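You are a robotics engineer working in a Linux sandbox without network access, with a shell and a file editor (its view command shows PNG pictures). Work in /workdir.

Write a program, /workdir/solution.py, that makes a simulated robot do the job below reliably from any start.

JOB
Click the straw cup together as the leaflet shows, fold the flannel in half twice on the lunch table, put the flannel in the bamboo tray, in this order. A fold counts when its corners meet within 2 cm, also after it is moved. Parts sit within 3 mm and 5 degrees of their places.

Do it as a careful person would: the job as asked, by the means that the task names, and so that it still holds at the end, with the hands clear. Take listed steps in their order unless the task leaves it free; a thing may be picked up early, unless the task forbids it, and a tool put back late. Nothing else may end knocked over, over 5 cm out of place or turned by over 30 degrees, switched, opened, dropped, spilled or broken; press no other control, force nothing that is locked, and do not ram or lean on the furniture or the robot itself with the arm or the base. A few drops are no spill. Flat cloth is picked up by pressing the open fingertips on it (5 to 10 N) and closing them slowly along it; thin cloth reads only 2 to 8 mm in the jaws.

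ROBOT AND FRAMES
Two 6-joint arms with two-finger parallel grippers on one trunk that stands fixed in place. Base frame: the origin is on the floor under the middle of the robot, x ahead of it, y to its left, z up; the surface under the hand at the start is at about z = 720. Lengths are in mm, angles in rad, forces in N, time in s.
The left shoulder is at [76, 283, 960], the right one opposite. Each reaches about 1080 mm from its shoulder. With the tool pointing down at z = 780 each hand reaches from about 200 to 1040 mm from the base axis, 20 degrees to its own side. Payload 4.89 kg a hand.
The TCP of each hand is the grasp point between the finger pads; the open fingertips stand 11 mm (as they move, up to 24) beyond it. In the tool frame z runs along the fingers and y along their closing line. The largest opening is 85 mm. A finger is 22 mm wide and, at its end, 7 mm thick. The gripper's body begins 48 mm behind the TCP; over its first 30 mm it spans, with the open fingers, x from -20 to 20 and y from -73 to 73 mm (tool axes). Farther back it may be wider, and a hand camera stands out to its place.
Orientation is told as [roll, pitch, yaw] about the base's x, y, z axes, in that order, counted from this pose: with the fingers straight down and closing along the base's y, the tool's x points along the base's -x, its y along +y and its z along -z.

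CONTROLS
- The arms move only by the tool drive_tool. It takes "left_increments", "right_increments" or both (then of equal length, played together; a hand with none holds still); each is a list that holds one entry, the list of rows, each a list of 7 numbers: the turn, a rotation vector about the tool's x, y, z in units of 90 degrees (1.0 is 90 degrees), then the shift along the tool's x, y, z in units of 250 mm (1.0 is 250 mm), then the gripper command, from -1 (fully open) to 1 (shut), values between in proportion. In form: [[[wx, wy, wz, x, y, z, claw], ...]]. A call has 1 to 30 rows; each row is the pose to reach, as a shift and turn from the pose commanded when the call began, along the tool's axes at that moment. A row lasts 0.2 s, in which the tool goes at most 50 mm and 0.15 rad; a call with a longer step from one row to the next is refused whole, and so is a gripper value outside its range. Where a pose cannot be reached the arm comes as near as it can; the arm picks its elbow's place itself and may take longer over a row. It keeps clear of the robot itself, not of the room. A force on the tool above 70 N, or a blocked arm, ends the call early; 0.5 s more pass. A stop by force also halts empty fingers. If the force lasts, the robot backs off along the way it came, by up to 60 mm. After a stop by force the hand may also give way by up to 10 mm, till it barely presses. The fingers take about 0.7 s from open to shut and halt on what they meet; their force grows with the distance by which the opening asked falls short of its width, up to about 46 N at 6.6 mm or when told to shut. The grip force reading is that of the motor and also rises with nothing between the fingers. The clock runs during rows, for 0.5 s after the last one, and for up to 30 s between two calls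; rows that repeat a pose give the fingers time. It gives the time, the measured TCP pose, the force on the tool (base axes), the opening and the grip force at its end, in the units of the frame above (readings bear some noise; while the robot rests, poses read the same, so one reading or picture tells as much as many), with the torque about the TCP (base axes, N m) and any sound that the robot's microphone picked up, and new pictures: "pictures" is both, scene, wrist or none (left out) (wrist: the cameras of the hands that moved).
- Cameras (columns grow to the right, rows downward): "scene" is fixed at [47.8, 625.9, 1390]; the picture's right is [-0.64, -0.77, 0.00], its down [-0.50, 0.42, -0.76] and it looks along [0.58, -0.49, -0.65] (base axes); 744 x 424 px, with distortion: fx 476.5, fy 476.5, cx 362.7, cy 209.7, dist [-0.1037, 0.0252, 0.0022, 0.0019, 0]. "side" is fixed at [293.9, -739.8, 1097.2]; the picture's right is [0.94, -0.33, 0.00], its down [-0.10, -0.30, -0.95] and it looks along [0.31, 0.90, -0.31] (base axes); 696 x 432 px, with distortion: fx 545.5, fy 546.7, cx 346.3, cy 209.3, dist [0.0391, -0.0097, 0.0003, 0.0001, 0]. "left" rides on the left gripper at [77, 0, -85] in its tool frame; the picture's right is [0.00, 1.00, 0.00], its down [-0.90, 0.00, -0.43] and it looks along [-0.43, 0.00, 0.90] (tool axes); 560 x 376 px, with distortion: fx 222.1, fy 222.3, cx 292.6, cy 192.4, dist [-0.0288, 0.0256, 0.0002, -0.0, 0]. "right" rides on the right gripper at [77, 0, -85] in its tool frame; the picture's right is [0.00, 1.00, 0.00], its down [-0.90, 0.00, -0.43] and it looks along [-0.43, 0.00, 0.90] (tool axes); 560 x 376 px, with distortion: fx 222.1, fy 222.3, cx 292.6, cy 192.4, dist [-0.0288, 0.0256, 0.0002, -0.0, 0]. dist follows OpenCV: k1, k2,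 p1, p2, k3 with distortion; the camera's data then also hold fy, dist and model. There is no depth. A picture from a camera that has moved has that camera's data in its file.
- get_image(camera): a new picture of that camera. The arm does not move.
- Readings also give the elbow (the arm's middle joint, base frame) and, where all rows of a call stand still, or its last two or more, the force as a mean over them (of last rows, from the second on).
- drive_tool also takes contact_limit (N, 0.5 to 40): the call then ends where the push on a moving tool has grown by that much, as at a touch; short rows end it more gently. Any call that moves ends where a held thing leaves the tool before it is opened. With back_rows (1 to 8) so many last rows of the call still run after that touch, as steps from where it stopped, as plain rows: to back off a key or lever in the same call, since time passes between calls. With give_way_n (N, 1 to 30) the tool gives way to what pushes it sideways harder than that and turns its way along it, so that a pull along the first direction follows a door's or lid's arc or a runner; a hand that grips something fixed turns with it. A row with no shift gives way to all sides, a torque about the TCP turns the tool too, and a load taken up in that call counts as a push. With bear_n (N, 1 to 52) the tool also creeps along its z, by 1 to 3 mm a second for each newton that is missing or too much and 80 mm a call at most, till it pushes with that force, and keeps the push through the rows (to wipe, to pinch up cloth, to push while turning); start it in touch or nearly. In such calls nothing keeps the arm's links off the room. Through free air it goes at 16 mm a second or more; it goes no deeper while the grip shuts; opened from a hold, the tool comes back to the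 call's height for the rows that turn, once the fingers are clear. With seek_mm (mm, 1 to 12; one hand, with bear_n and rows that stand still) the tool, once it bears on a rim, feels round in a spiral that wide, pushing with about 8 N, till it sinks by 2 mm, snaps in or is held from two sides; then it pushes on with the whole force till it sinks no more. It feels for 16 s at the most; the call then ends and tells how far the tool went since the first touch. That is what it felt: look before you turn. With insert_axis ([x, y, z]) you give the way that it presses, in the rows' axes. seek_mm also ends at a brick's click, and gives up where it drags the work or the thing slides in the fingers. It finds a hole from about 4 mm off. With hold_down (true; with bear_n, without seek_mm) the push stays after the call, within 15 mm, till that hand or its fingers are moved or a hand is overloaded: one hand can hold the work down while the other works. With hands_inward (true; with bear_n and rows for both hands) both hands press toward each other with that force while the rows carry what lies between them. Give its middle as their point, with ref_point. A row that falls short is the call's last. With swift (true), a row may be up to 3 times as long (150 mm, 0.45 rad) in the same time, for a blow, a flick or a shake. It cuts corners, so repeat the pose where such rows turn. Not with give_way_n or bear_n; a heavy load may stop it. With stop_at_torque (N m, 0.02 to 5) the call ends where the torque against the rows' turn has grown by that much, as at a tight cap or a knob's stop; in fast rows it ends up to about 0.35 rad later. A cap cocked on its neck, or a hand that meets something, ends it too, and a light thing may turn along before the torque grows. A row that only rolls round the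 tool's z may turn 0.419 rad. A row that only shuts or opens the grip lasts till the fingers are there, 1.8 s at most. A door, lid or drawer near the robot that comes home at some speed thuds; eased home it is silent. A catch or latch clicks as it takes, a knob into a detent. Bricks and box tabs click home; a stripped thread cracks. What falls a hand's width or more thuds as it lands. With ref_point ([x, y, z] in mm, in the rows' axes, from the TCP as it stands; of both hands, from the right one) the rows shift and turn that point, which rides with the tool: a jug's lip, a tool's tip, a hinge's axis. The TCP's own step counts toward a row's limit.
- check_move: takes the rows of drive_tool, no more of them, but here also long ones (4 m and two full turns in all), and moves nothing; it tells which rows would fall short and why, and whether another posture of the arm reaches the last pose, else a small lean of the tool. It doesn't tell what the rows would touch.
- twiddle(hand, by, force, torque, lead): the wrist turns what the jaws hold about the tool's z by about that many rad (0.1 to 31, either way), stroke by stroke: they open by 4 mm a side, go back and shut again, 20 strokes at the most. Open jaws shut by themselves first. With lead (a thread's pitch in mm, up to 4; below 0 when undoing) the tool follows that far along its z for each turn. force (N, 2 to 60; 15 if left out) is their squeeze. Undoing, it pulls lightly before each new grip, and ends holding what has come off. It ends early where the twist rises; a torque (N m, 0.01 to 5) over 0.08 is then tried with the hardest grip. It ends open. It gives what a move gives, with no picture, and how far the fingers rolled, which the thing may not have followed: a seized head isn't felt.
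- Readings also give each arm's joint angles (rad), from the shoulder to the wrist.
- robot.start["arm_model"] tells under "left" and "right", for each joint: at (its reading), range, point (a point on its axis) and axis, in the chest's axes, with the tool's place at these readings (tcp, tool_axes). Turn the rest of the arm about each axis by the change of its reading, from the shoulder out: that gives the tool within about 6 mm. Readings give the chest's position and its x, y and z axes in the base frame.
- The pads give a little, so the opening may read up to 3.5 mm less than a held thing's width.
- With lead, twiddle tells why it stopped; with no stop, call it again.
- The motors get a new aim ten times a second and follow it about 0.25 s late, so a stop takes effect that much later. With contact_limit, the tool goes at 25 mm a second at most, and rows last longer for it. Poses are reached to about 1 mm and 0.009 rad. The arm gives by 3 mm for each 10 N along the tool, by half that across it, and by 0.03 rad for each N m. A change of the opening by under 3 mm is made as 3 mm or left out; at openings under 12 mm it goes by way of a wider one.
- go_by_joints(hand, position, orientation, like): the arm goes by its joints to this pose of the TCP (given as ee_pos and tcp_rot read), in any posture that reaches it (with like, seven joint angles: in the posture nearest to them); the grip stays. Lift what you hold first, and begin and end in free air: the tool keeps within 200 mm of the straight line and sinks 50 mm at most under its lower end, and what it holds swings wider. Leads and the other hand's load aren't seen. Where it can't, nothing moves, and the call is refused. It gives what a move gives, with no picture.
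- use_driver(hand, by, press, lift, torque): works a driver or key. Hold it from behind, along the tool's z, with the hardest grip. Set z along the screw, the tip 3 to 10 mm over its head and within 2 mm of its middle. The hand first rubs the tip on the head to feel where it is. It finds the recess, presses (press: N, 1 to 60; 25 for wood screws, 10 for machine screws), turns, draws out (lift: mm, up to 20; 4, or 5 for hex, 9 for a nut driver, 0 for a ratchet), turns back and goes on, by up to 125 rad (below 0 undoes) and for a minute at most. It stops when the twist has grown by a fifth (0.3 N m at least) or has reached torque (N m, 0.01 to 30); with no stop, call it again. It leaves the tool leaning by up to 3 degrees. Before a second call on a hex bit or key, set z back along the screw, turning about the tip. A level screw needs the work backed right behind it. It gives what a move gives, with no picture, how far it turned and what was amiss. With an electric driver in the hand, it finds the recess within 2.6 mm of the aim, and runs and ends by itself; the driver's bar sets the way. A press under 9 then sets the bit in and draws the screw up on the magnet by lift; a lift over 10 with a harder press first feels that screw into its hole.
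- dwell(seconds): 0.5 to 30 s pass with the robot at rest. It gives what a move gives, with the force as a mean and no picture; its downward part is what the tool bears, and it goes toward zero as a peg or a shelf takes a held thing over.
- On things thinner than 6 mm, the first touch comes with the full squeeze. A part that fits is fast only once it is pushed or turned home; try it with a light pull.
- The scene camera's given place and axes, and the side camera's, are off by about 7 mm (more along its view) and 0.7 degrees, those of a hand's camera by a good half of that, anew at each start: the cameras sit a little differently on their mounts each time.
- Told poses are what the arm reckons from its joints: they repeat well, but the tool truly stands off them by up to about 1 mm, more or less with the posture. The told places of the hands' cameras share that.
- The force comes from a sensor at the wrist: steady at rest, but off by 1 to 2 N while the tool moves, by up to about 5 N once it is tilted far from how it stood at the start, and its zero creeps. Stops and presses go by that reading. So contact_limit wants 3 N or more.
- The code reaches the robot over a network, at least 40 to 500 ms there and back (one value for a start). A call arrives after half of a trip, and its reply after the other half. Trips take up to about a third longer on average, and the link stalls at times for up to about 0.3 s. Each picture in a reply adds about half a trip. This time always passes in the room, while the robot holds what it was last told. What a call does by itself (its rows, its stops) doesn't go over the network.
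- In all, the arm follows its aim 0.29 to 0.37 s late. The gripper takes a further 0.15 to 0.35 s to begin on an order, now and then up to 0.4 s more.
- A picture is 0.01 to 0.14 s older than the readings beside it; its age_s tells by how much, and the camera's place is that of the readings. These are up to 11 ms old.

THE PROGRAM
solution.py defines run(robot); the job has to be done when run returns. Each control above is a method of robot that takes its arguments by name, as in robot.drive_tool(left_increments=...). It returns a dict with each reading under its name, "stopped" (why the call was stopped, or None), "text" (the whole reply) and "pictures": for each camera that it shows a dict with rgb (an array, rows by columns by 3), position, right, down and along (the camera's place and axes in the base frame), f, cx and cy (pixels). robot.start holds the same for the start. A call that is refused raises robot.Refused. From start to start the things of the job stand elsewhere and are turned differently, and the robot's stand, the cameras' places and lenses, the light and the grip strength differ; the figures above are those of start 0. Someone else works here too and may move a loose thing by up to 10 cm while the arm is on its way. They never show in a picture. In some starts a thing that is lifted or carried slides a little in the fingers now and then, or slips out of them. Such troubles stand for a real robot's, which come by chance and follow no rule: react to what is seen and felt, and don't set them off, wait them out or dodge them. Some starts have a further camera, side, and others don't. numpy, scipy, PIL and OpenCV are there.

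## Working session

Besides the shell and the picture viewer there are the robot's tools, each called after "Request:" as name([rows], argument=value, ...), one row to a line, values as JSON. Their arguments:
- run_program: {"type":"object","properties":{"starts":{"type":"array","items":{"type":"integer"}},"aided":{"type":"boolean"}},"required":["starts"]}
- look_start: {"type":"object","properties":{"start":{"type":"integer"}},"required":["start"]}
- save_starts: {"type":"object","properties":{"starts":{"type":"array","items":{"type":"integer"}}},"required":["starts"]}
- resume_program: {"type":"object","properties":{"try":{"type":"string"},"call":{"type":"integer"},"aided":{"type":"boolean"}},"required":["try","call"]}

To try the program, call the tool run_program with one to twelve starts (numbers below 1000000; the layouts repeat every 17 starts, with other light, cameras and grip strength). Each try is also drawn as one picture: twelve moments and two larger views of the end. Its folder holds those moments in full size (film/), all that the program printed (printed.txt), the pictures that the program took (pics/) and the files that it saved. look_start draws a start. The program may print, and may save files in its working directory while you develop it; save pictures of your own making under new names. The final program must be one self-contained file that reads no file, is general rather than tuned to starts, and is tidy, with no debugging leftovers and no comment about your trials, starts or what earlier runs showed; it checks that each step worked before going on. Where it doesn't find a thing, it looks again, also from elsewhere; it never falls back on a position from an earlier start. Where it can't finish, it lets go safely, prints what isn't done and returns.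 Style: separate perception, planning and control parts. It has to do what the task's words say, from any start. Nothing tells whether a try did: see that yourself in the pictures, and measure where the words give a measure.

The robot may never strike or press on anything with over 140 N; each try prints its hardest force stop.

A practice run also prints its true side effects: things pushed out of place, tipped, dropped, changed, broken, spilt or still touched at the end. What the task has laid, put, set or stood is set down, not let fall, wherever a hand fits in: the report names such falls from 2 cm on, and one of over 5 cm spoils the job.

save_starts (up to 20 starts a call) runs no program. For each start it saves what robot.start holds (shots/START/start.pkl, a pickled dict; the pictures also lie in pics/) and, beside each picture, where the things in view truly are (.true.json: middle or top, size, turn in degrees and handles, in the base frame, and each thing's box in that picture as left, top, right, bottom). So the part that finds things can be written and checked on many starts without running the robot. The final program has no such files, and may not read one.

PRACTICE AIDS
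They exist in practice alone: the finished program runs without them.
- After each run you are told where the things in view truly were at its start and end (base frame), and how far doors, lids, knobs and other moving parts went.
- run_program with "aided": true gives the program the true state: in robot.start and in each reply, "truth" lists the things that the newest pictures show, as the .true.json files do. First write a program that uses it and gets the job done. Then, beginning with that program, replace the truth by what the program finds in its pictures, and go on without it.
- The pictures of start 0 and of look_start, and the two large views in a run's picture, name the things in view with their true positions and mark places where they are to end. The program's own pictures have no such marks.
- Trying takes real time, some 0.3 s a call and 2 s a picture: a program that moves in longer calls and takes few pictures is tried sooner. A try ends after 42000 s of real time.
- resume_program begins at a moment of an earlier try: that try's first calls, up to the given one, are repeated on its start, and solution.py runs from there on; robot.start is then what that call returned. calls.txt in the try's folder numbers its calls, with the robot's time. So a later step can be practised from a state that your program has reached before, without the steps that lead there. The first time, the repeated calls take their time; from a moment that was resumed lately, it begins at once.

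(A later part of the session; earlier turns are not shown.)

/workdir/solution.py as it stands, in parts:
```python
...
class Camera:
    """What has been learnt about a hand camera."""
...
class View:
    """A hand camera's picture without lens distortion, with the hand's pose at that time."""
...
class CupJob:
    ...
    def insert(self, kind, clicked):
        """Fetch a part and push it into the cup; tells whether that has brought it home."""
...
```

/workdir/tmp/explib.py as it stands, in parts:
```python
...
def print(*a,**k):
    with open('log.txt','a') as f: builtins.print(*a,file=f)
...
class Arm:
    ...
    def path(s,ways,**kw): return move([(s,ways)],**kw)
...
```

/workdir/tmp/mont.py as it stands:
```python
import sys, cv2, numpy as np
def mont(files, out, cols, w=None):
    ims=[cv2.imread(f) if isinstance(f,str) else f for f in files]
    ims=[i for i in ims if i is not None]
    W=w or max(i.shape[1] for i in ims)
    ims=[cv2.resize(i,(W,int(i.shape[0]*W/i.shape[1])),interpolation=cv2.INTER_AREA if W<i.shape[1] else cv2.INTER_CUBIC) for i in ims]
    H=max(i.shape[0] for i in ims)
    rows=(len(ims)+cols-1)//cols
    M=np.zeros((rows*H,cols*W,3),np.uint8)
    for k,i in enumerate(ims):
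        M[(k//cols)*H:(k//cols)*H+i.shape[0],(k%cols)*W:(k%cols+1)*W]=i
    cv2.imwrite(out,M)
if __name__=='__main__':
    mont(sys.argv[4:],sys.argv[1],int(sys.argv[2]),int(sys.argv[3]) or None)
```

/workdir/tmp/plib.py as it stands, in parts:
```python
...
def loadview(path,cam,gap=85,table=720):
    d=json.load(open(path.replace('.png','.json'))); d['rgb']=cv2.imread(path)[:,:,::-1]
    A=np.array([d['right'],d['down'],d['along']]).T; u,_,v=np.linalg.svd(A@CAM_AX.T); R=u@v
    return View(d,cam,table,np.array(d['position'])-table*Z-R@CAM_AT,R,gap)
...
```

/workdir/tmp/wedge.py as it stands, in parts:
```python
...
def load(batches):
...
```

View /workdir/runs/064_start626/film.png

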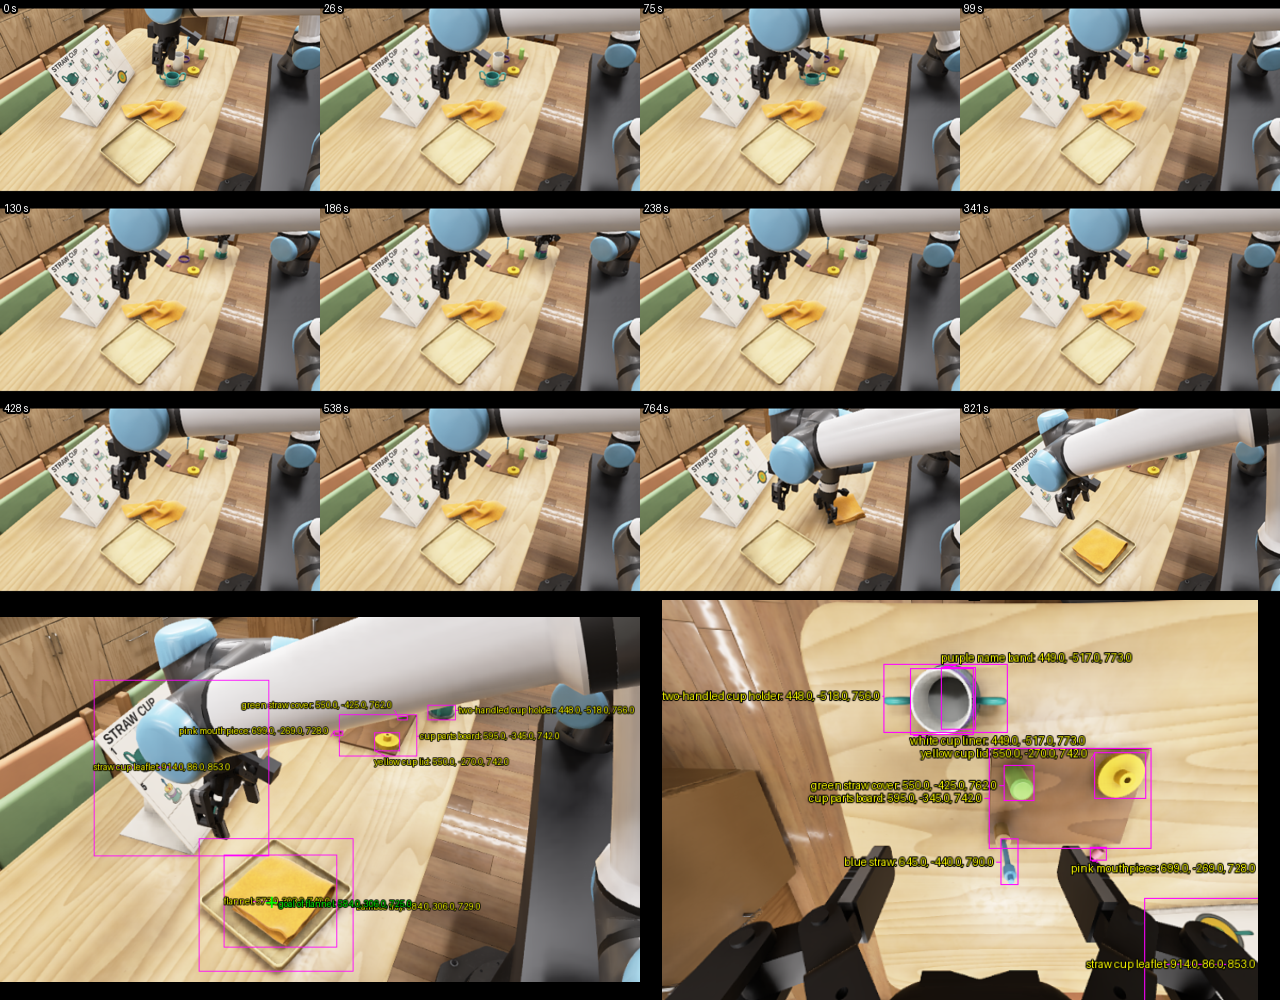

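```bash
cd /workdir; cat src/c_parts.py; cat runs/064_start626/calls.txt | sed -n 90,135p | cut -c1-150
```

```text
# ---------------------------------------------------------------------------
# Perception: the round parts
# ---------------------------------------------------------------------------

Outline = namedtuple('Outline', 'points pixels normals outer')


def meets_solid(kind, points, ways):
    """Which rays, given in the part's own frame, pass through its walls."""
    scale = 5
    solid = np.zeros((int(kind.height * scale) + 8, int(kind.radius * scale) + 8), np.uint8)
    cv2.fillPoly(solid, [np.round(np.array(kind.section) * scale + [0, 3]).astype(np.int32)], 1)
    solid = cv2.erode(solid, np.ones((5, 5), np.uint8))
    steps = np.arange(1, np.hypot(kind.height, 2 * kind.radius), 1.2)
    along = points[:, None] + ways[:, None] * steps[:, None]
    row = np.clip(along[..., 2] * scale + 3.5, 0, solid.shape[0] - 1).astype(int)
    column = np.clip(np.hypot(along[..., 0], along[..., 1]) * scale + .5, 0, solid.shape[1] - 1).astype(int)
    return solid[row, column].any(1)


def outline(body, view, lowest=0.0):
    """The edges that a body shows in a view; outer marks those against the background."""
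    axes = frame_on(body.axis)
    eye = (view.eye - body.foot) @ axes
    section = np.array(body.kind.section, float)
    sides = np.roll(section, -1, 0) - section
    faces = unit(sides[:, ::-1] * [1, -1])
    pieces = []
    for i, (r, h) in enumerate(section):
        if r > 0:
            t = np.linspace(0, 2 * np.pi, max(20, int(2.5 * r)), endpoint=False)
            out = np.column_stack([np.cos(t), np.sin(t), 0 * t])
            points = r * out + h * Z
            before, after = (f[0] * out + f[1] * Z for f in (faces[i - 1], faces[i]))
            a, b = (((eye - points) * n).sum(1) > 0 for n in (before, after))
            keep = (a != b) | (a & b & (i in body.kind.creases))
            pieces.append((points[keep], np.cross(Z, out)[keep], (before + after)[keep]))
        if abs(faces[i, 0]) > .1 and r > 0:
            grazing = (r - faces[i, 1] * (eye[2] - h) / faces[i, 0]) / max(np.hypot(*eye[:2]), 1e-6)
            for sign in (1, -1) if abs(grazing) < 1 else ():
                out = towards(heading(eye) + sign * np.degrees(np.arccos(grazing)))
                count = int(np.ceil(np.linalg.norm(sides[i]) / 2.5))
                way = sides[i, 0] * out + sides[i, 1] * Z
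                points = r * out + h * Z + np.outer((np.arange(count) + .5) / count, way)
                normal = faces[i, 0] * out + faces[i, 1] * Z
                pieces.append((points, np.tile(unit(way), (count, 1)), np.tile(normal, (count, 1))))
    points, tangents, normals = (np.vstack(p) for p in zip(*pieces))
    rays = unit(eye - points)
    keep = (points[:, 2] >= lowest) & ~meets_solid(body.kind, points, rays)
    outer = ~meets_solid(body.kind, points, -rays)
    points, tangents, normals = body.foot + points @ axes.T, tangents @ axes.T, normals @ axes.T
    pixels = view.project(points)
    across = unit(view.project(points + .1 * tangents) - pixels)[:, ::-1] * [1, -1]
    across *= np.sign((across * (view.project(points + .1 * normals) - pixels)).sum(1) + 1e-12)[:, None]
    keep &= (pixels > 12).all(1) & (pixels < view.size - 12).all(1) & ~view.behind_hand(points)
    return Outline(points[keep], pixels[keep], across[keep], outer[keep])


def find_edges(body, view, reach, lowest):
    """For the body's outline: the model points, the edges found near them, their normals, weights.

    A wide reach looks for the border of the part's colour, a narrow one for the sharpest step.
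    """
    kind, line = body.kind, outline(body, view, lowest)
    mask = view.mask(kind)
    offsets = np.arange(-reach - 1, reach + 1.01, .25 if reach < 3 else .5)
    across = line.pixels[:, None] + line.normals[:, None] * offsets[:, None]
    if reach >= 3 and not kind.contrast:
        profile = view.sample(cv2.GaussianBlur(mask, (0, 0), 1), across)
        step = (profile[:, :-4] - profile[:, 4:]) * line.outer[:, None]
        enough = .25
    else:
        along = line.normals[:, None, ::-1] * [.8, -.8]
        profile = np.stack([sum(view.sample(view.rgb[..., c], across + k * along) for k in (-1, 0, 1)) / 3
                            for c in range(3)], -1)
        change, offsets, enough = profile[:, :-6] - profile[:, 6:], offsets[1:-1], .07
        if kind.contrast:
            step = change @ kind.contrast
        else:
            inside = np.maximum(*(view.sample(mask, line.pixels - k * line.normals) for k in (1.5, 3)))
            outside = view.sample(mask, line.pixels + 3.5 * line.normals)
            step = np.linalg.norm(change, axis=-1) * (~line.outer | (inside > .3) & (outside < .7))[:, None]
    offsets = offsets[2:-2]
    best = np.argmax(step * np.exp(-.5 * (offsets / reach) ** 2), 1).clip(1, len(offsets) - 2)
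    rows = np.arange(len(best))
    for _ in range(4):      # climb to the top of that peak
        best = (best + np.argmax([step[rows, best + k] for k in (-1, 0, 1)], 0) - 1).clip(1, len(offsets) - 2)
    left, top, right = (step[rows, best + k] for k in (-1, 0, 1))
    good = (top > enough) & (top >= left) & (top >= right)
    shift = offsets[best] + (offsets[1] - offsets[0]) * (left - right) / (2 * (left - 2 * top + right) - 1e-9)
    found = line.pixels + line.normals * shift[:, None]
    return line.points[good], found[good], line.normals[good], np.minimum(top[good] / (4 * enough), 1)


@dataclass
class Guess:
    """A body with the doubt about it: shifts (mm) and turns (degrees) about a pivot, along given axes."""
    body: Body
    shift: tuple
    turn: tuple = (0, 0, 0)
    axes: np.ndarray = None
    pivot: float = None
    lowest: float = None

    def __post_init__(self):
        kind = self.body.kind
        self.axes = np.eye(3) if self.axes is None else self.axes
        self.pivot = kind.height / 2 if self.pivot is None else self.pivot
        self.lowest = self.body.lowest_seen if self.lowest is None else self.lowest
        self.doubt = np.r_[self.shift, np.radians(self.turn)]
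        self.free = self.doubt > 0

    def varied(self, values):
        change = np.zeros(6)
        change[self.free] = values * self.doubt[self.free]
        axis = Rotation.from_rotvec(self.axes @ change[3:]).apply(self.body.axis)
        pivot = self.body.point(self.pivot) + self.axes @ change[:3]
        return Body(self.body.kind, pivot - axis * self.pivot, axis)


def moved_along(points, old, new):
    """Points on a body after it has moved from one place to another."""
    swing = Rotation.from_rotvec(np.cross(old.axis, new.axis)).as_matrix()
    return new.foot + (points - old.foot) @ swing.T


def fit(guesses, views, reaches=(8, 4, 2, 1.2), calibrate=False):
    """Move the guessed bodies onto their edges; with calibrate, the camera's mount is found too."""
    camera = views[0].camera
    mount_doubt = np.r_[2.5, 2.5, 6, [.005] * 3]
    ends = np.cumsum([0] + [g.free.sum() for g in guesses])
    values = np.r_[np.zeros(ends[-1]), camera.mount / mount_doubt if calibrate else []]

    def bodies(v):
        return [g.varied(v[a:b]) for g, a, b in zip(guesses, ends, ends[1:])]

    for reach in reaches:
        before = bodies(values)
        edges = [[find_edges(b, view, reach, g.lowest) for view in views] for b, g in zip(before, guesses)]
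        spread = max(.35, reach / 4)

        def errors(v):
            mount = v[ends[-1]:] * mount_doubt if calibrate else None
            out = [v]
            for old, new, found in zip(before, bodies(v), edges):
                for view, (points, pixels, normals, weights) in zip(views, found):
                    off = ((view.project(moved_along(points, old, new), mount) - pixels) * normals).sum(1) / spread
                    out.append(.5 * weights * np.sign(off) * np.sqrt(np.log1p(off ** 2)))
            return np.concatenate(out)

        values = least_squares(errors, values, method='lm', diff_step=None, max_nfev=12 * (len(values) + 1),
                               xtol=1e-3, ftol=1e-3).x
        if calibrate:
            camera.mount = values[ends[-1]:] * mount_doubt
    return bodies(values)


def sharpness(body, view, lowest):
    """The share of the body's outline that lies on edges in the picture."""
    points, found, normals, weights = find_edges(body, view, 1.2, lowest)
    close = np.abs(((view.project(points) - found) * normals).sum(1)) < 1.2
    return (np.minimum(2 * weights, 1) * close).sum() / max(len(outline(body, view, lowest).points), 1)


def agreement(body, views, lowest=None):
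    """Near 1 where the part's colour fills the body's outline and stops there; a pale part must show sharp edges."""
    kind = body.kind
    lowest = body.lowest_seen if lowest is None else lowest
    points = body.coloured_surface(max(2.5, kind.radius / 6), lowest)
    total = weight = 0.0
    for view in views:
        pixels, mask = view.project(points), view.mask(kind)
        others = np.max([view.mask(k) for k in (HOLDER,) + PARTS if k is not kind and k is not LINER], 0)
        in_sight = (pixels > 3).all(1) & (pixels < view.size - 3).all(1) & ~view.behind_hand(points)
        seen = in_sight & (view.sample(others, pixels) < .5)
        line = outline(body, view, lowest)
        if seen.mean() > .2 and line.outer.sum() > 5:
            around = line.pixels[line.outer] + 3.5 * line.normals[line.outer]
            score = view.sample(mask, pixels[seen]).mean() - view.sample(mask, around).mean()
            if kind.contrast:
                score = min(2 * score, sharpness(body, view, lowest))
            total, weight = total + seen.mean() * score, weight + seen.mean()
    return total / max(weight, .4 * len(views))


def colour_fill(body, views):
    """A quick measure of how well the part's colour marks a body's place."""
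    points = body.coloured_surface(max(4, body.kind.radius / 3), body.lowest_seen)
    around = points + (points - body.middle) * [.7, .7, 0]
    return sum(view.sample(view.mask(body.kind), view.project(points)).mean()
               - .5 * view.sample(view.mask(body.kind), view.project(around)).mean() for view in views)


def colour_patches(kind, view):
    """The middles of the largest patches in a part's colour."""
    mask = (view.mask(kind) * view.clear).astype(np.uint8)
    if kind is LINER:       # the fringes of the other parts are as pale as it is
        mask = cv2.morphologyEx(mask, cv2.MORPH_OPEN, np.ones((5, 5)))
    mask = cv2.morphologyEx(mask, cv2.MORPH_CLOSE, np.ones((3, 3)))
    _, _, stats, centres = cv2.connectedComponentsWithStats(mask)
    areas = stats[1:, cv2.CC_STAT_AREA]
    return [centres[i + 1] for i in np.argsort(-areas)[:6] if areas[i] >= 12]


def standing_at(kind, view, pixel, level):
    heights = {(kind.hidden + kind.height) / 2, (kind.coloured + kind.height) / 2}
    return [Body(kind, view.on_level(pixel, level + height) - height * Z, Z) for height in heights]


def lying_at(kind, view, pixel, level):
    if kind in (HOLDER, BAND, LID):
        return []
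    middle = view.on_level(pixel, level + kind.radius)
    return [Body(kind, middle - axis * kind.height / 2, axis) for axis in map(towards, range(0, 360, 15))]


def best_fit(guesses, views, count):
    """The agreement and the body for the best of the most promising guesses."""
    ranked = sorted(guesses, key=lambda guess: -colour_fill(guess.body, views))
    bodies = [(fit([guess], views)[0], guess.lowest) for guess in ranked[:count]]
    scored = [(agreement(body, views, lowest), body) for body, lowest in bodies]
    return max(scored + [(0.0, None)], key=lambda pair: pair[0])


def search(kind, views, allowed, last_seen=None):
    """The place, among those allowed, at which the loose part best explains all views; or None."""
    bodies = [body for view in views for pixel in colour_patches(kind, view) for place in (standing_at, lying_at)
              for body in place(kind, view, pixel, BOARD_THICKNESS / 2) if allowed(body.middle)]
    bodies += [last_seen] if last_seen else []
    score, best = best_fit([Guess(b, (15, 15, 4), (6, 6, 0)) for b in bodies if not b.lying], views, 3)
    lying_score, lying = best_fit([Guess(b, (15, 15, 4), (8, 8, 20)) for b in bodies if b.lying], views, 3)
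    if lying_score > .25:
        both_ways = [Body(kind, lying.middle + sign * lying.axis * (shift - kind.height / 2), sign * lying.axis)
                     for sign in (1, -1) for shift in (-.1 * kind.height, 0, .1 * kind.height)]
        lying_score, lying = best_fit([Guess(b, (15, 15, 4), (8, 8, 10)) for b in both_ways], views, 6)
    if lying_score > score + .03:
        score, best = lying_score, lying
    return best if score > .4 else None


def search_seated(kind, views, allowed):
    """Like search, for a part that is in its seat in the cup."""
    guesses = [Guess(body, (15, 15, 0)) for view in views for pixel in colour_patches(kind, view)
               for body in standing_at(kind, view, pixel, kind.seat) if allowed(body.middle)]
    score, best = best_fit(guesses, views, 4)
    return best if score > .4 else None


def seen_in_cup(body, views, doubt):
    """A part of the cup fitted to the views, and how well it agrees with them."""
    kind = body.kind
    lowest = kind.grip_at - 2 if kind is STRAW else kind.hidden
    body, = fit([Guess(body, doubt, lowest=lowest)], views, (4, 2, 1.2))
    return body, agreement(body, views, lowest)


def settled(body, level=None):
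    """A guess that takes a nearly upright part to stand on the table or the board; the straw may lean in its stand."""
    if level is None and body.tilt < 5:
        level = min((0.0, BOARD_THICKNESS), key=lambda z: abs(z - body.foot[2]))
    if level is None or body.lying:
        return Guess(body, (10, 10, 3), (8, 8, 8))
    lean = 2 * (body.kind is STRAW)
    return Guess(Body(body.kind, at(body.point(body.kind.height * .7), level), Z), (10, 10, 0), (lean, lean, 0))


def fit_in_hand(held, view):
    """Where the fingers really hold a part, which may have slid down in them; both are given in the tool frame."""
    kind, expected = held.kind, held.carried(view.tcp, view.tool_axes)
    held_at = {'axes': view.tool_axes, 'pivot': kind.grip_at + 5, 'lowest': 0}
    doubt = ((1, .7, 2), (1.5, 1, 0)) if kind is STRAW else ((1.5, .2, 2), (.3, 2.5, 0))
    reaches = (8, 4, 2, 1.2) if kind is STRAW else (4, 2, 1.2)
    slid = [replace(expected, foot=expected.point(-slide)) for slide in (0, 4, 8, 12)]
    bodies = [fit([Guess(start, *doubt, **held_at)], [view], reaches)[0] for start in slid]
    start, body = max(zip(slid, bodies), key=lambda pair: sharpness(pair[1], view, 0) + .1 * (pair[0] is slid[0]))
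    if kind is LINER:       # its pale edges tell no more surely than the grip where it is
        body = Body(kind, (body.foot + start.foot) / 2, unit(body.axis + start.axis))
    if kind is STRAW:
        tip = replace(body, kind=replace(STRAW, section=((0, 0), (4, 0), (4, 12), (0, 12))))
        tip, = fit([Guess(tip, (0, 0, 0), (1, 4, 0), **held_at)], [view], (10, 4, 2, 1.2))
        body = replace(tip, kind=STRAW)
    return body.seen_from(view.tcp, view.tool_axes)


def handle_points(holder, angle):
    """Points along both handles, for handles that point at this angle."""
    radii, heights = np.transpose(HANDLE_LOOP)
    return np.vstack([holder.foot + np.outer(radii, sign * towards(angle)) + np.outer(heights, Z) for sign in (1, -1)])


def handle_heading(holder, views):
    angles = np.arange(-90, 90, 1.5)
    points = np.array([handle_points(holder, a) for a in angles])
    scores = sum(view.sample(cv2.GaussianBlur(view.mask(HOLDER), (0, 0), 2), view.project(points)).sum(1)
                 for view in views)
    return float(angles[np.argmax(scores)])


90 259.3 s drive_tool
91 261.4 s drive_tool
92 266.4 s drive_tool
93 270.6 s drive_tool
94 274.7 s drive_tool
95 283.0 s drive_tool
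96 285.6 s drive_tool
97 288.8 s drive_tool
98 292.6 s drive_tool
99 297.0 s drive_tool
100 299.4 s drive_tool
101 303.5 s drive_tool
102 307.6 s drive_tool
103 312.8 s drive_tool
104 315.6 s drive_tool
105 320.0 s drive_tool
106 323.0 s drive_tool
107 325.2 s drive_tool
108 327.3 s drive_tool
109 332.3 s drive_tool
110 336.4 s drive_tool
111 340.6 s drive_tool
112 348.6 s drive_tool
113 351.2 s drive_tool
114 354.4 s drive_tool
115 358.1 s drive_tool
116 362.5 s drive_tool
117 364.9 s drive_tool
118 369.0 s drive_tool
119 373.2 s drive_tool
120 378.3 s drive_tool
121 381.1 s drive_tool
122 385.5 s drive_tool
123 388.6 s drive_tool
124 390.7 s drive_tool
125 392.9 s drive_tool
126 397.8 s drive_tool
127 402.0 s drive_tool
128 406.1 s drive_tool
129 414.3 s drive_tool
130 416.9 s drive_tool
131 420.1 s drive_tool
132 423.9 s drive_tool
133 428.3 s drive_tool
134 430.6 s drive_tool
135 434.8 s drive_tool
```

```bash
cd /workdir; cat src/b_view.py; ls tmp | tr '\n' ' '; python3 - <<'EOF'
import cv2,numpy as np
ims=[cv2.imread(f'/workdir/runs/064_start626/pics/{n}_right.png') for n in ('002','014','096','097','098','101')]
cv2.imwrite('/tmp/a.png',np.vstack([np.hstack(ims[:3]),np.hstack(ims[3:])]))
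EOF
```

```text
# ---------------------------------------------------------------------------
# Perception: pictures
# ---------------------------------------------------------------------------

class Camera:
    """What has been learnt about a hand camera."""

    def __init__(self):
        self.mount = np.zeros(6)    # shift (mm) and turn (rad) from the told place, in its own axes
        self.gains = None           # colour balance that gives the table a set tone


class View:
    """A hand camera's picture without lens distortion, with the hand's pose at that time."""

    def __init__(self, shot, camera, table_height, tcp, tool_axes, gap):
        self.camera, self.tcp, self.tool_axes, self.gap = camera, tcp, tool_axes, gap
        self.told_eye = np.array(shot['position'], float) - table_height * Z
        u, _, vt = np.linalg.svd(np.column_stack([shot['right'], shot['down'], shot['along']]))
        self.told_axes = u @ vt
        self.focal = np.array([shot['f'], shot.get('fy', shot['f'])], float)
        self.centre = np.array([shot['cx'], shot['cy']], float)
        raw = np.asarray(shot['rgb'])[..., :3].astype(np.float32)
        self.size = np.array(raw.shape[1::-1])
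        matrix = np.array([[self.focal[0], 0, self.centre[0]], [0, self.focal[1], self.centre[1]], [0, 0, 1]])
        maps = cv2.initUndistortRectifyMap(matrix, np.array(shot.get('dist', np.zeros(5)), float), None,
                                           matrix, tuple(int(n) for n in self.size), cv2.CV_32FC1)
        raw = cv2.remap(raw, *maps, cv2.INTER_CUBIC, borderMode=cv2.BORDER_REPLICATE).clip(0, 255)
        inside = np.all([(m >= 1) & (m <= n - 2) for m, n in zip(maps, self.size)], 0)
        self.clear = inside & ~self._hand_mask()
        if camera.gains is None:
            camera.gains = table_balance(raw[self.clear])
        self.rgb = raw * camera.gains
        self.rgb /= np.percentile(self.rgb[self.clear].max(1), 75)
        hsv = cv2.cvtColor(cv2.GaussianBlur(self.rgb, (0, 0), .6), cv2.COLOR_RGB2HSV)
        self.hue, self.saturation, self.value = cv2.split(hsv)
        self._masks = {}

    def pose(self, mount=None):
        mount = self.camera.mount if mount is None else mount
        return (self.told_eye + self.told_axes @ mount[:3],
                self.told_axes @ Rotation.from_rotvec(mount[3:]).as_matrix())

    @property
    def eye(self):
        return self.pose()[0]

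    def project(self, points, mount=None):
        eye, axes = self.pose(mount)
        local = (np.asarray(points, float) - eye) @ axes
        return local[..., :2] / np.maximum(local[..., 2:], 1) * self.focal + self.centre

    def on_level(self, pixels, z):
        """Where the rays of these pixels meet the level z."""
        eye, axes = self.pose()
        flat = (np.asarray(pixels, float) - self.centre) / self.focal
        rays = np.concatenate([flat, np.ones_like(flat[..., :1])], -1) @ axes.T
        return eye + rays * (z - eye[2]) / np.minimum(rays[..., 2:], -1e-3)

    def sample(self, image, pixels):
        return map_coordinates(image.astype(np.float32, copy=False), [pixels[..., 1], pixels[..., 0]], order=1)

    def _hand_mask(self):
        mask = np.zeros(self.size[::-1], np.uint8)
        for corners in box_corners(hand_boxes(self.gap)[2:]):
            pixels = self.project(self.tcp + corners @ self.tool_axes.T)
            cv2.fillConvexPoly(mask, cv2.convexHull(pixels.clip(-3000, 3000).astype(np.int32)), 1)
        return cv2.dilate(mask, np.ones((9, 9), np.uint8)) > 0

    def behind_hand(self, points, margin=1.5):
        """Which points the fingers hide."""
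        start = (points - self.tcp) @ self.tool_axes
        way = (self.eye - self.tcp) @ self.tool_axes - start
        way = np.where(np.abs(way) < 1e-6, 1e-6, way)
        boxes = hand_boxes(self.gap)[2:, :, None]
        a, b = (boxes[:, 0] - margin - start) / way, (boxes[:, 1] + margin - start) / way
        enter, leave = np.minimum(a, b).max(2), np.maximum(a, b).min(2)
        return ((enter < leave) & (leave > 0) & (enter < 1)).any(0)

    def mask(self, kind):
        """The pixels in a part's colour."""
        if kind.name not in self._masks:
            found = np.any([((self.hue - low) % 360 <= high - low)
                            & (self.saturation >= pale) & (self.saturation <= full)
                            for low, high, pale, full in kind.colours], 0)
            self._masks[kind.name] = (found & (self.value > .1)).astype(np.float32)
        return self._masks[kind.name]


def table_balance(pixels):
    """Channel gains from a picture that mostly shows the light wooden table."""
    brightness = pixels.sum(1)
    light = pixels[brightness > np.percentile(brightness, 45)]
    unburnt = light[light.max(1) < 250]
    tone = np.median(unburnt if len(unburnt) > 2000 else light, 0)
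    return (np.array([1, .87, .64]) / tone).astype(np.float32)


a.png a.txt an11.py b.png b.txt build.py cache_040.pkl cache_041.pkl cache_042.pkl cache_043.pkl cache_044.pkl cache_052.pkl cache_053.pkl cache_054.pkl cache_060.pkl camlib.py cases.py ce.py ce2.py ce3.py clean_055.py.txt clean_064.py.txt cm.py col.py cor.py cor2.py cuponly.py dbg.py dec.py drop.py e1.py e10.py e11.py e12.py e13.py e14.py e15.py e16.py e17.py e18.py e19.py e2.py e20.py e21.py e22.py e23.py e24.py e25.py e26.py e27.py e28.py e29.py e3.py e4.py e40.py e41.py e42.py e43.py e44.py e45.py e46.py e47.py e48.py e49.py e5.py e50.py e6.py e7.py e8.py e9.py ed.py ev.py exp10.py exp11.py exp12.py exp13.py exp14.py exp14_full.py exp7.py exp8.py exp9.py explib.py f1pics.py f1view.py f2pics.py far.py fit_ev.py fs2.py fs3.py fs4.py fs5.py fs6.py fsum.sh full.py g1.py geo.py gf.py grips.py held.py hem.py inhand.py lib.py lm.py logtool.py loop.py low.py m.png mc.py mkres.py mm.py mock.py mont.py nocup.py o.png o1.txt o2.txt packs.py peek.py pinchview.py pk.py pk1.py pk2.py pk3.py pk4.py pk5.py plib.py probe.py quick.py reach.py reg.py reg2.py res.py room.py sc.py seat.py src_before_e6 st.py state.py strips.py strk.py sum.sh sv.py t1.py t10.py t11.py t12.py t13.py t14.py t15.py t16.py t2.py t20.py t21.py t22.py t23.py t24.py t3.py t4.py t5.py t6.py t7.py t8.py t9.py tamp.py tp.py un.py undo.py var.py w2.py w3.py w4.py wedge.pkl wedge.py 
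```

View /tmp/a.png

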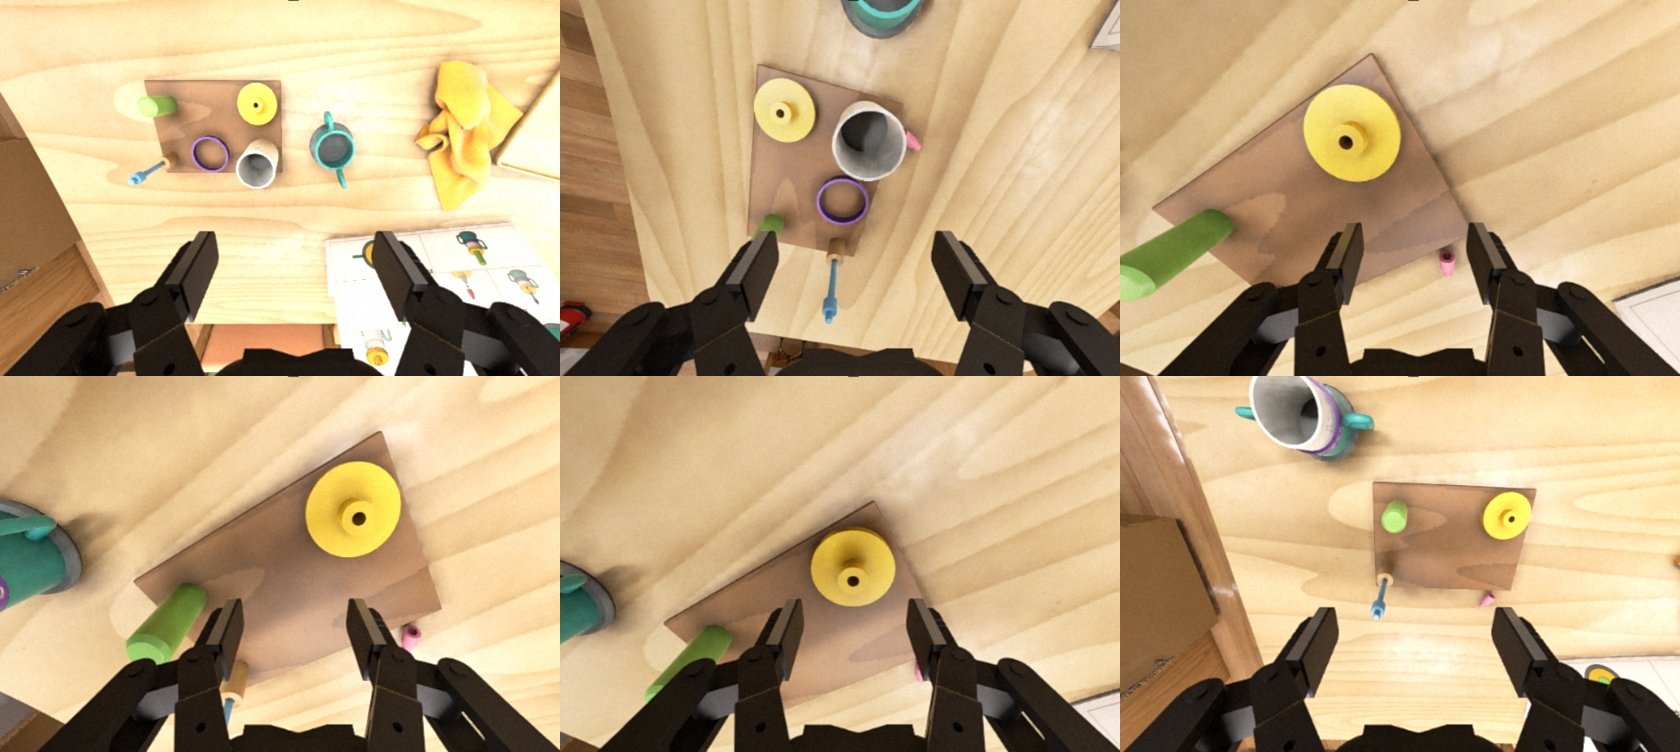

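```bash
cd /workdir; cat tmp/plib.py | head -50; cat > tmp/bal.py <<'EOF'
import sys,glob,json,cv2,numpy as np
sys.path.insert(0,'/workdir')
import solution as S
np.set_printoptions(precision=3,suppress=True,linewidth=200)
def view(f,cam):
    j=json.load(open(f[:-4]+'.json')); j['rgb']=cv2.imread(f)[...,::-1]
    axes=np.column_stack([j['right'],j['down'],j['along']])
    T=axes@np.array([[0,1,0],[-.9,0,-.43],[-.43,0,.9]])
    tcp=np.array(j['position'])-720*S.Z-T@S.CAMERA_PLACE
    return S.View(j,cam,720.,tcp,T,85.)
if __name__=='__main__':
    d='/workdir/runs/064_start626/pics/'
    first=S.Camera(); view(d+'002_right.png',first); print(first.gains/first.gains[0])
    for n,p in (('002',(257,95)),('003',None),('005',None),('014',(225,95)),('096',(250,105)),('097',(370,105)),('098',(310,180)),('101',(390,128))):
        c=S.Camera(); v=view(d+n+'_right.png',c); w=view(d+n+'_right.png',first)
        print(n,c.gains/c.gains[0],1/c.gains[0], p and (v.hue[p[1],p[0]],v.saturation[p[1],p[0]],w.hue[p[1],p[0]],w.saturation[p[1],p[0]]))
EOF
python3 tmp/bal.py
```

```text
import sys,json,time,glob,os,re
sys.path.insert(0,'/workdir/tmp'); sys.path.insert(0,'/workdir')
src=''.join(open(f).read() for f in sorted(glob.glob('/workdir/src/[a-y]_*.py')))
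open('/workdir/tmp/lib.py','w').write(src)
from lib import *
from mont import mont
np.set_printoptions(precision=2,suppress=True,linewidth=200)
CAM_AT=np.array([77,0,-85.]); CAM_AX=np.array([[0,1,0],[-.9034,0,-.4288],[-.4288,0,.9034]]).T
def loadview(path,cam,gap=85,table=720):
    d=json.load(open(path.replace('.png','.json'))); d['rgb']=cv2.imread(path)[:,:,::-1]
    A=np.array([d['right'],d['down'],d['along']]).T; u,_,v=np.linalg.svd(A@CAM_AX.T); R=u@v
    return View(d,cam,table,np.array(d['position'])-table*Z-R@CAM_AT,R,gap)
def bgr(view): return np.ascontiguousarray((view.rgb[...,::-1]*200).clip(0,255).astype(np.uint8))
def crop(view,body,size=300,edges=True,lowest=0):
    q=view.project(body.surface()); m=(q.min(0)+q.max(0))/2; h=(q.max(0)-q.min(0)).max()/2+10; S=size/2/h
    M=np.array([[S,0,size/2-S*m[0]],[0,S,size/2-S*m[1]]]); im=cv2.warpAffine(bgr(view),M,(size,size),flags=cv2.INTER_CUBIC)
    L=outline(body,view,lowest)
    for u,o in zip(L.pixels@M[:,:2].T+M[:,2],L.outer): cv2.circle(im,tuple(int(v*16) for v in u),14,(0,0,255) if o else (255,0,255),-1,cv2.LINE_AA,4)
    if edges:
        for u in find_edges(body,view,1.2,lowest)[1]@M[:,:2].T+M[:,2]: cv2.circle(im,tuple(int(v*16) for v in u),10,(0,255,0),-1,cv2.LINE_AA,4)
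    return im
ALL=(HOLDER,)+PARTS
TN=dict(holder='holder',liner='liner',band='band',lid='lid',straw='blue',mouthpiece='mouth',cover='green')
[1.    0.896 0.83 ]
002 [1.    0.896 0.83 ] 254.80746 (np.float32(49.496002), np.float32(0.61924815), np.float32(49.496002), np.float32(0.61924815))
003 [1.    1.005 0.982] 242.30667 None
005 [1.    0.997 0.958] 236.0056 None
014 [1.    0.992 0.944] 227.33641 (np.float32(47.267445), np.float32(0.38365123), np.float32(37.635002), np.float32(0.4583189))
096 [1.    0.997 0.957] 232.98524 (np.float32(50.675156), np.float32(0.533024), np.float32(42.247776), np.float32(0.59518915))
097 [1.    1.008 0.977] 240.36484 (np.float32(51.346184), np.float32(0.67333305), np.float32(43.59226), np.float32(0.72267836))
098 [1.    0.999 0.947] 229.56781 (np.float32(44.237766), np.float32(0.69742715), np.float32(38.160065), np.float32(0.7348943))
101 [1.    0.99  0.919] 247.30383 (np.float32(52.005688), np.float32(0.68615746), np.float32(45.09365), np.float32(0.7165004))
```

```bash
cd /workdir; ls -d runs/*/pics | wc -l; for p in $(ls -d runs/*/pics | cut -c6-8 | sort -u); do echo -n "$p:$(ls runs/${p}_*/pics/*_right.png 2>/dev/null | wc -l) "; done; echo; ls shots | wc -l; cat > tmp/bal2.py <<'EOF'
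import sys,glob,json,cv2,numpy as np
sys.path.insert(0,'/workdir/tmp')
from plib import *
from multiprocessing import Pool
def stats(f):
    v=loadview(f,Camera()); raw=cv2.imread(f)[...,::-1].astype(float)[v.clear]
    b=raw.sum(1); light=raw[b>np.percentile(b,45)]
    g=v.camera.gains
    return (light.max(1)>=250).mean(), g[1]/g[0], g[2]/g[0]
def one(a):
    d,c=a
    fs=[f for f in sorted(glob.glob(f'{d}/pics/*_{c}.png')) if '/000_' not in f][:7]
    return d[-12:],c,np.array([stats(f) for f in fs])
if __name__=='__main__':
    ds=sorted(sum((glob.glob(f'/workdir/runs/{p}_start*') for p in sys.argv[1:]),[]))
    with Pool(6) as P: R=P.map(one,[(d,c) for d in ds for c in ('right','left')])
    import pickle; pickle.dump(R,open('/tmp/bal.pkl','wb'))
    for d,c,s in R:
        if len(s)>2 and (s[0,0]>.5 or np.abs(s[0,1:]-np.median(s[:,1:],0)).max()>.04): print(d,c,'\n',s.T)
    print(len(R))
EOF
python3 tmp/bal2.py 064 063 062 061 060
```

```text
274
034:165 035:284 036:293 037:306 038:349 039:345 040:213 041:218 042:228 043:231 044:216 045:1 046:21 047:1 048:21 049:21 050:6 051:6 052:264 053:262 054:220 055:652 056:102 057:1 058:906 059:1059 060:215 061:293 062:227 063:224 064:798 
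17
060_start467 left 
 [[0.04 0.09 0.   0.14 0.   0.25]
 [0.95 0.97 0.97 0.96 0.97 0.98]
 [0.88 0.97 0.98 0.92 0.94 0.97]]
060_start468 right 
 [[0.53 0.07 0.05 0.24 0.03 0.47 0.13]
 [1.01 1.02 1.02 1.   1.02 1.01 1.01]
 [1.01 1.03 1.04 1.   1.03 1.   0.99]]
060_start468 left 
 [[0.   0.   0.02 0.   0.   0.  ]
 [0.95 0.97 0.97 0.96 0.97 0.97]
 [0.9  0.97 0.95 0.93 0.95 0.95]]
060_start470 right 
 [[0.02 0.   0.   0.   0.11 0.02 0.  ]
 [0.92 0.95 0.94 0.93 0.94 0.94 0.94]
 [0.8  0.87 0.86 0.82 0.86 0.87 0.87]]
060_start472 left 
 [[0.   0.29 0.34 0.19 0.09 0.56]
 [0.92 0.95 0.95 0.93 0.94 0.95]
 [0.8  0.85 0.86 0.82 0.83 0.85]]
060_start473 right 
 [[0.   0.11 0.03 0.   0.   0.01 0.02]
 [1.06 1.09 1.08 1.07 1.06 1.08 1.09]
 [1.11 1.18 1.17 1.16 1.14 1.17 1.17]]
060_start475 left 
 [[0.   0.   0.   0.01 0.   0.05]
 [0.94 0.97 0.97 0.96 0.97 0.97]
 [0.84 0.92 0.92 0.89 0.91 0.91]]
060_start477 left 
 [[0.   0.08 0.04 0.18 0.16 0.15]
 [0.91 0.93 0.93 0.91 0.92 0.92]
 [0.78 0.85 0.84 0.81 0.82 0.82]]
060_start478 left 
 [[0.   0.   0.01 0.   0.   0.  ]
 [0.92 0.95 0.95 0.94 0.95 0.95]
 [0.82 0.87 0.87 0.86 0.88 0.86]]
061_start467 left 
 [[0.   0.   0.08 0.   0.   0.08]
 [0.95 0.97 0.98 0.95 0.97 0.98]
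 [0.88 0.98 0.98 0.9  0.93 0.97]]
061_start468 right 
 [[0.53 0.07 0.05 0.25 0.03 0.47 0.13]
 [1.01 1.02 1.02 1.   1.02 1.01 1.01]
 [1.01 1.03 1.04 1.   1.03 1.   0.99]]
061_start468 left 
 [[0.   0.   0.02 0.24 0.   0.  ]
 [0.95 0.97 0.97 0.97 0.97 0.97]
 [0.9  0.97 0.95 0.94 0.95 0.95]]
061_start470 right 
 [[0.02 0.   0.   0.   0.11 0.02 0.  ]
 [0.92 0.95 0.94 0.93 0.94 0.94 0.94]
 [0.8  0.87 0.86 0.82 0.86 0.87 0.87]]
061_start480 left 
 [[0.   0.   0.  ]
 [0.9  0.93 0.92]
 [0.86 0.92 0.91]]
061_start481 left 
 [[0.55 0.47 0.14]
 [1.04 1.04 1.03]
 [1.05 1.05 1.03]]
061_start482 left 
 [[0.06 0.03 0.06 0.07 0.38 0.14]
 [0.93 0.95 0.95 0.93 0.95 0.95]
 [0.87 0.92 0.92 0.87 0.92 0.91]]
061_start483 left 
 [[0.11 0.24 0.27 0.42 0.46 0.46 0.68]
 [1.01 1.03 1.02 1.02 1.04 1.04 1.05]
 [0.98 1.08 1.03 1.06 1.1  1.11 1.12]]
062_start480 left 
 [[0.02 0.   0.02 0.   0.18 0.  ]
 [0.9  0.93 0.92 0.91 0.93 0.92]
 [0.86 0.92 0.91 0.88 0.92 0.91]]
062_start481 left 
 [[0.55 0.47 0.15 0.11 0.01 0.32]
 [1.04 1.04 1.03 1.03 1.03 1.04]
 [1.05 1.05 1.03 1.02 1.04 1.05]]
062_start482 left 
 [[0.   0.   0.07 0.   0.47 0.04]
 [0.93 0.95 0.95 0.92 0.95 0.95]
 [0.86 0.91 0.92 0.87 0.92 0.9 ]]
062_start488 left 
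 [[0.83 0.01 0.78 1.   0.   0.  ]
 [0.99 0.98 1.   0.87 0.99 0.99]
 [0.95 0.96 1.   0.83 0.96 0.97]]
063_start492 right 
 [[0.   0.01 0.   0.   0.   0.   0.02]
 [0.96 0.99 1.   0.98 0.97 0.97 0.97]
 [0.89 0.97 0.98 0.93 0.94 0.9  0.93]]
063_start497 right 
 [[0.   0.   0.   0.   0.   0.12 0.01]
 [0.98 1.01 1.   0.99 1.   1.   1.  ]
 [0.93 1.01 0.98 0.96 0.98 0.99 0.97]]
063_start501 right 
 [[0.01 0.   0.09 0.02 0.   0.05 0.  ]
 [1.08 1.11 1.1  1.09 1.1  1.09 1.1 ]
 [1.06 1.15 1.1  1.09 1.11 1.09 1.11]]
063_start501 left 
 [[0.94 0.74 0.08 0.63 0.68 0.86]
 [1.   1.03 1.02 1.04 1.04 1.05]
 [0.9  1.   0.97 1.01 1.02 1.02]]
064_start625 right 
 [[0.   0.   0.   0.   0.   0.   0.  ]
 [0.99 1.02 1.   1.   1.   1.02 1.01]
 [1.   1.07 1.04 1.02 1.04 1.06 1.04]]
064_start625 left 
 [[0.   0.   0.   0.   0.   0.  ]
 [0.97 1.   1.   0.97 0.99 0.99]
 [0.92 1.   0.99 0.94 0.96 0.96]]
064_start626 right 
 [[0.99 0.44 0.09 0.   0.   0.   0.1 ]
 [0.9  1.01 1.   0.99 0.99 0.99 0.99]
 [0.83 0.98 0.96 0.93 0.93 0.94 0.94]]
064_start626 left 
 [[0.66 0.51 0.36 0.   0.03 0.04]
 [0.96 0.97 0.96 0.94 0.95 0.95]
 [0.87 0.9  0.89 0.84 0.85 0.85]]
064_start628 left 
 [[0.21 0.13 0.23 0.15 0.17 0.06]
 [0.97 1.01 1.01 0.98 0.99 0.99]
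 [0.93 1.04 1.03 0.96 0.97 0.98]]
064_start630 right 
 [[0.54 0.04 0.   0.01 0.21 0.   0.  ]
 [0.96 0.97 0.96 0.95 0.96 0.97 0.96]
 [0.89 0.93 0.91 0.89 0.91 0.94 0.9 ]]
064_start631 left 
 [[0.   0.   0.   0.   0.   0.  ]
 [0.92 0.95 0.95 0.93 0.94 0.94]
 [0.83 0.89 0.89 0.86 0.89 0.88]]
120
```

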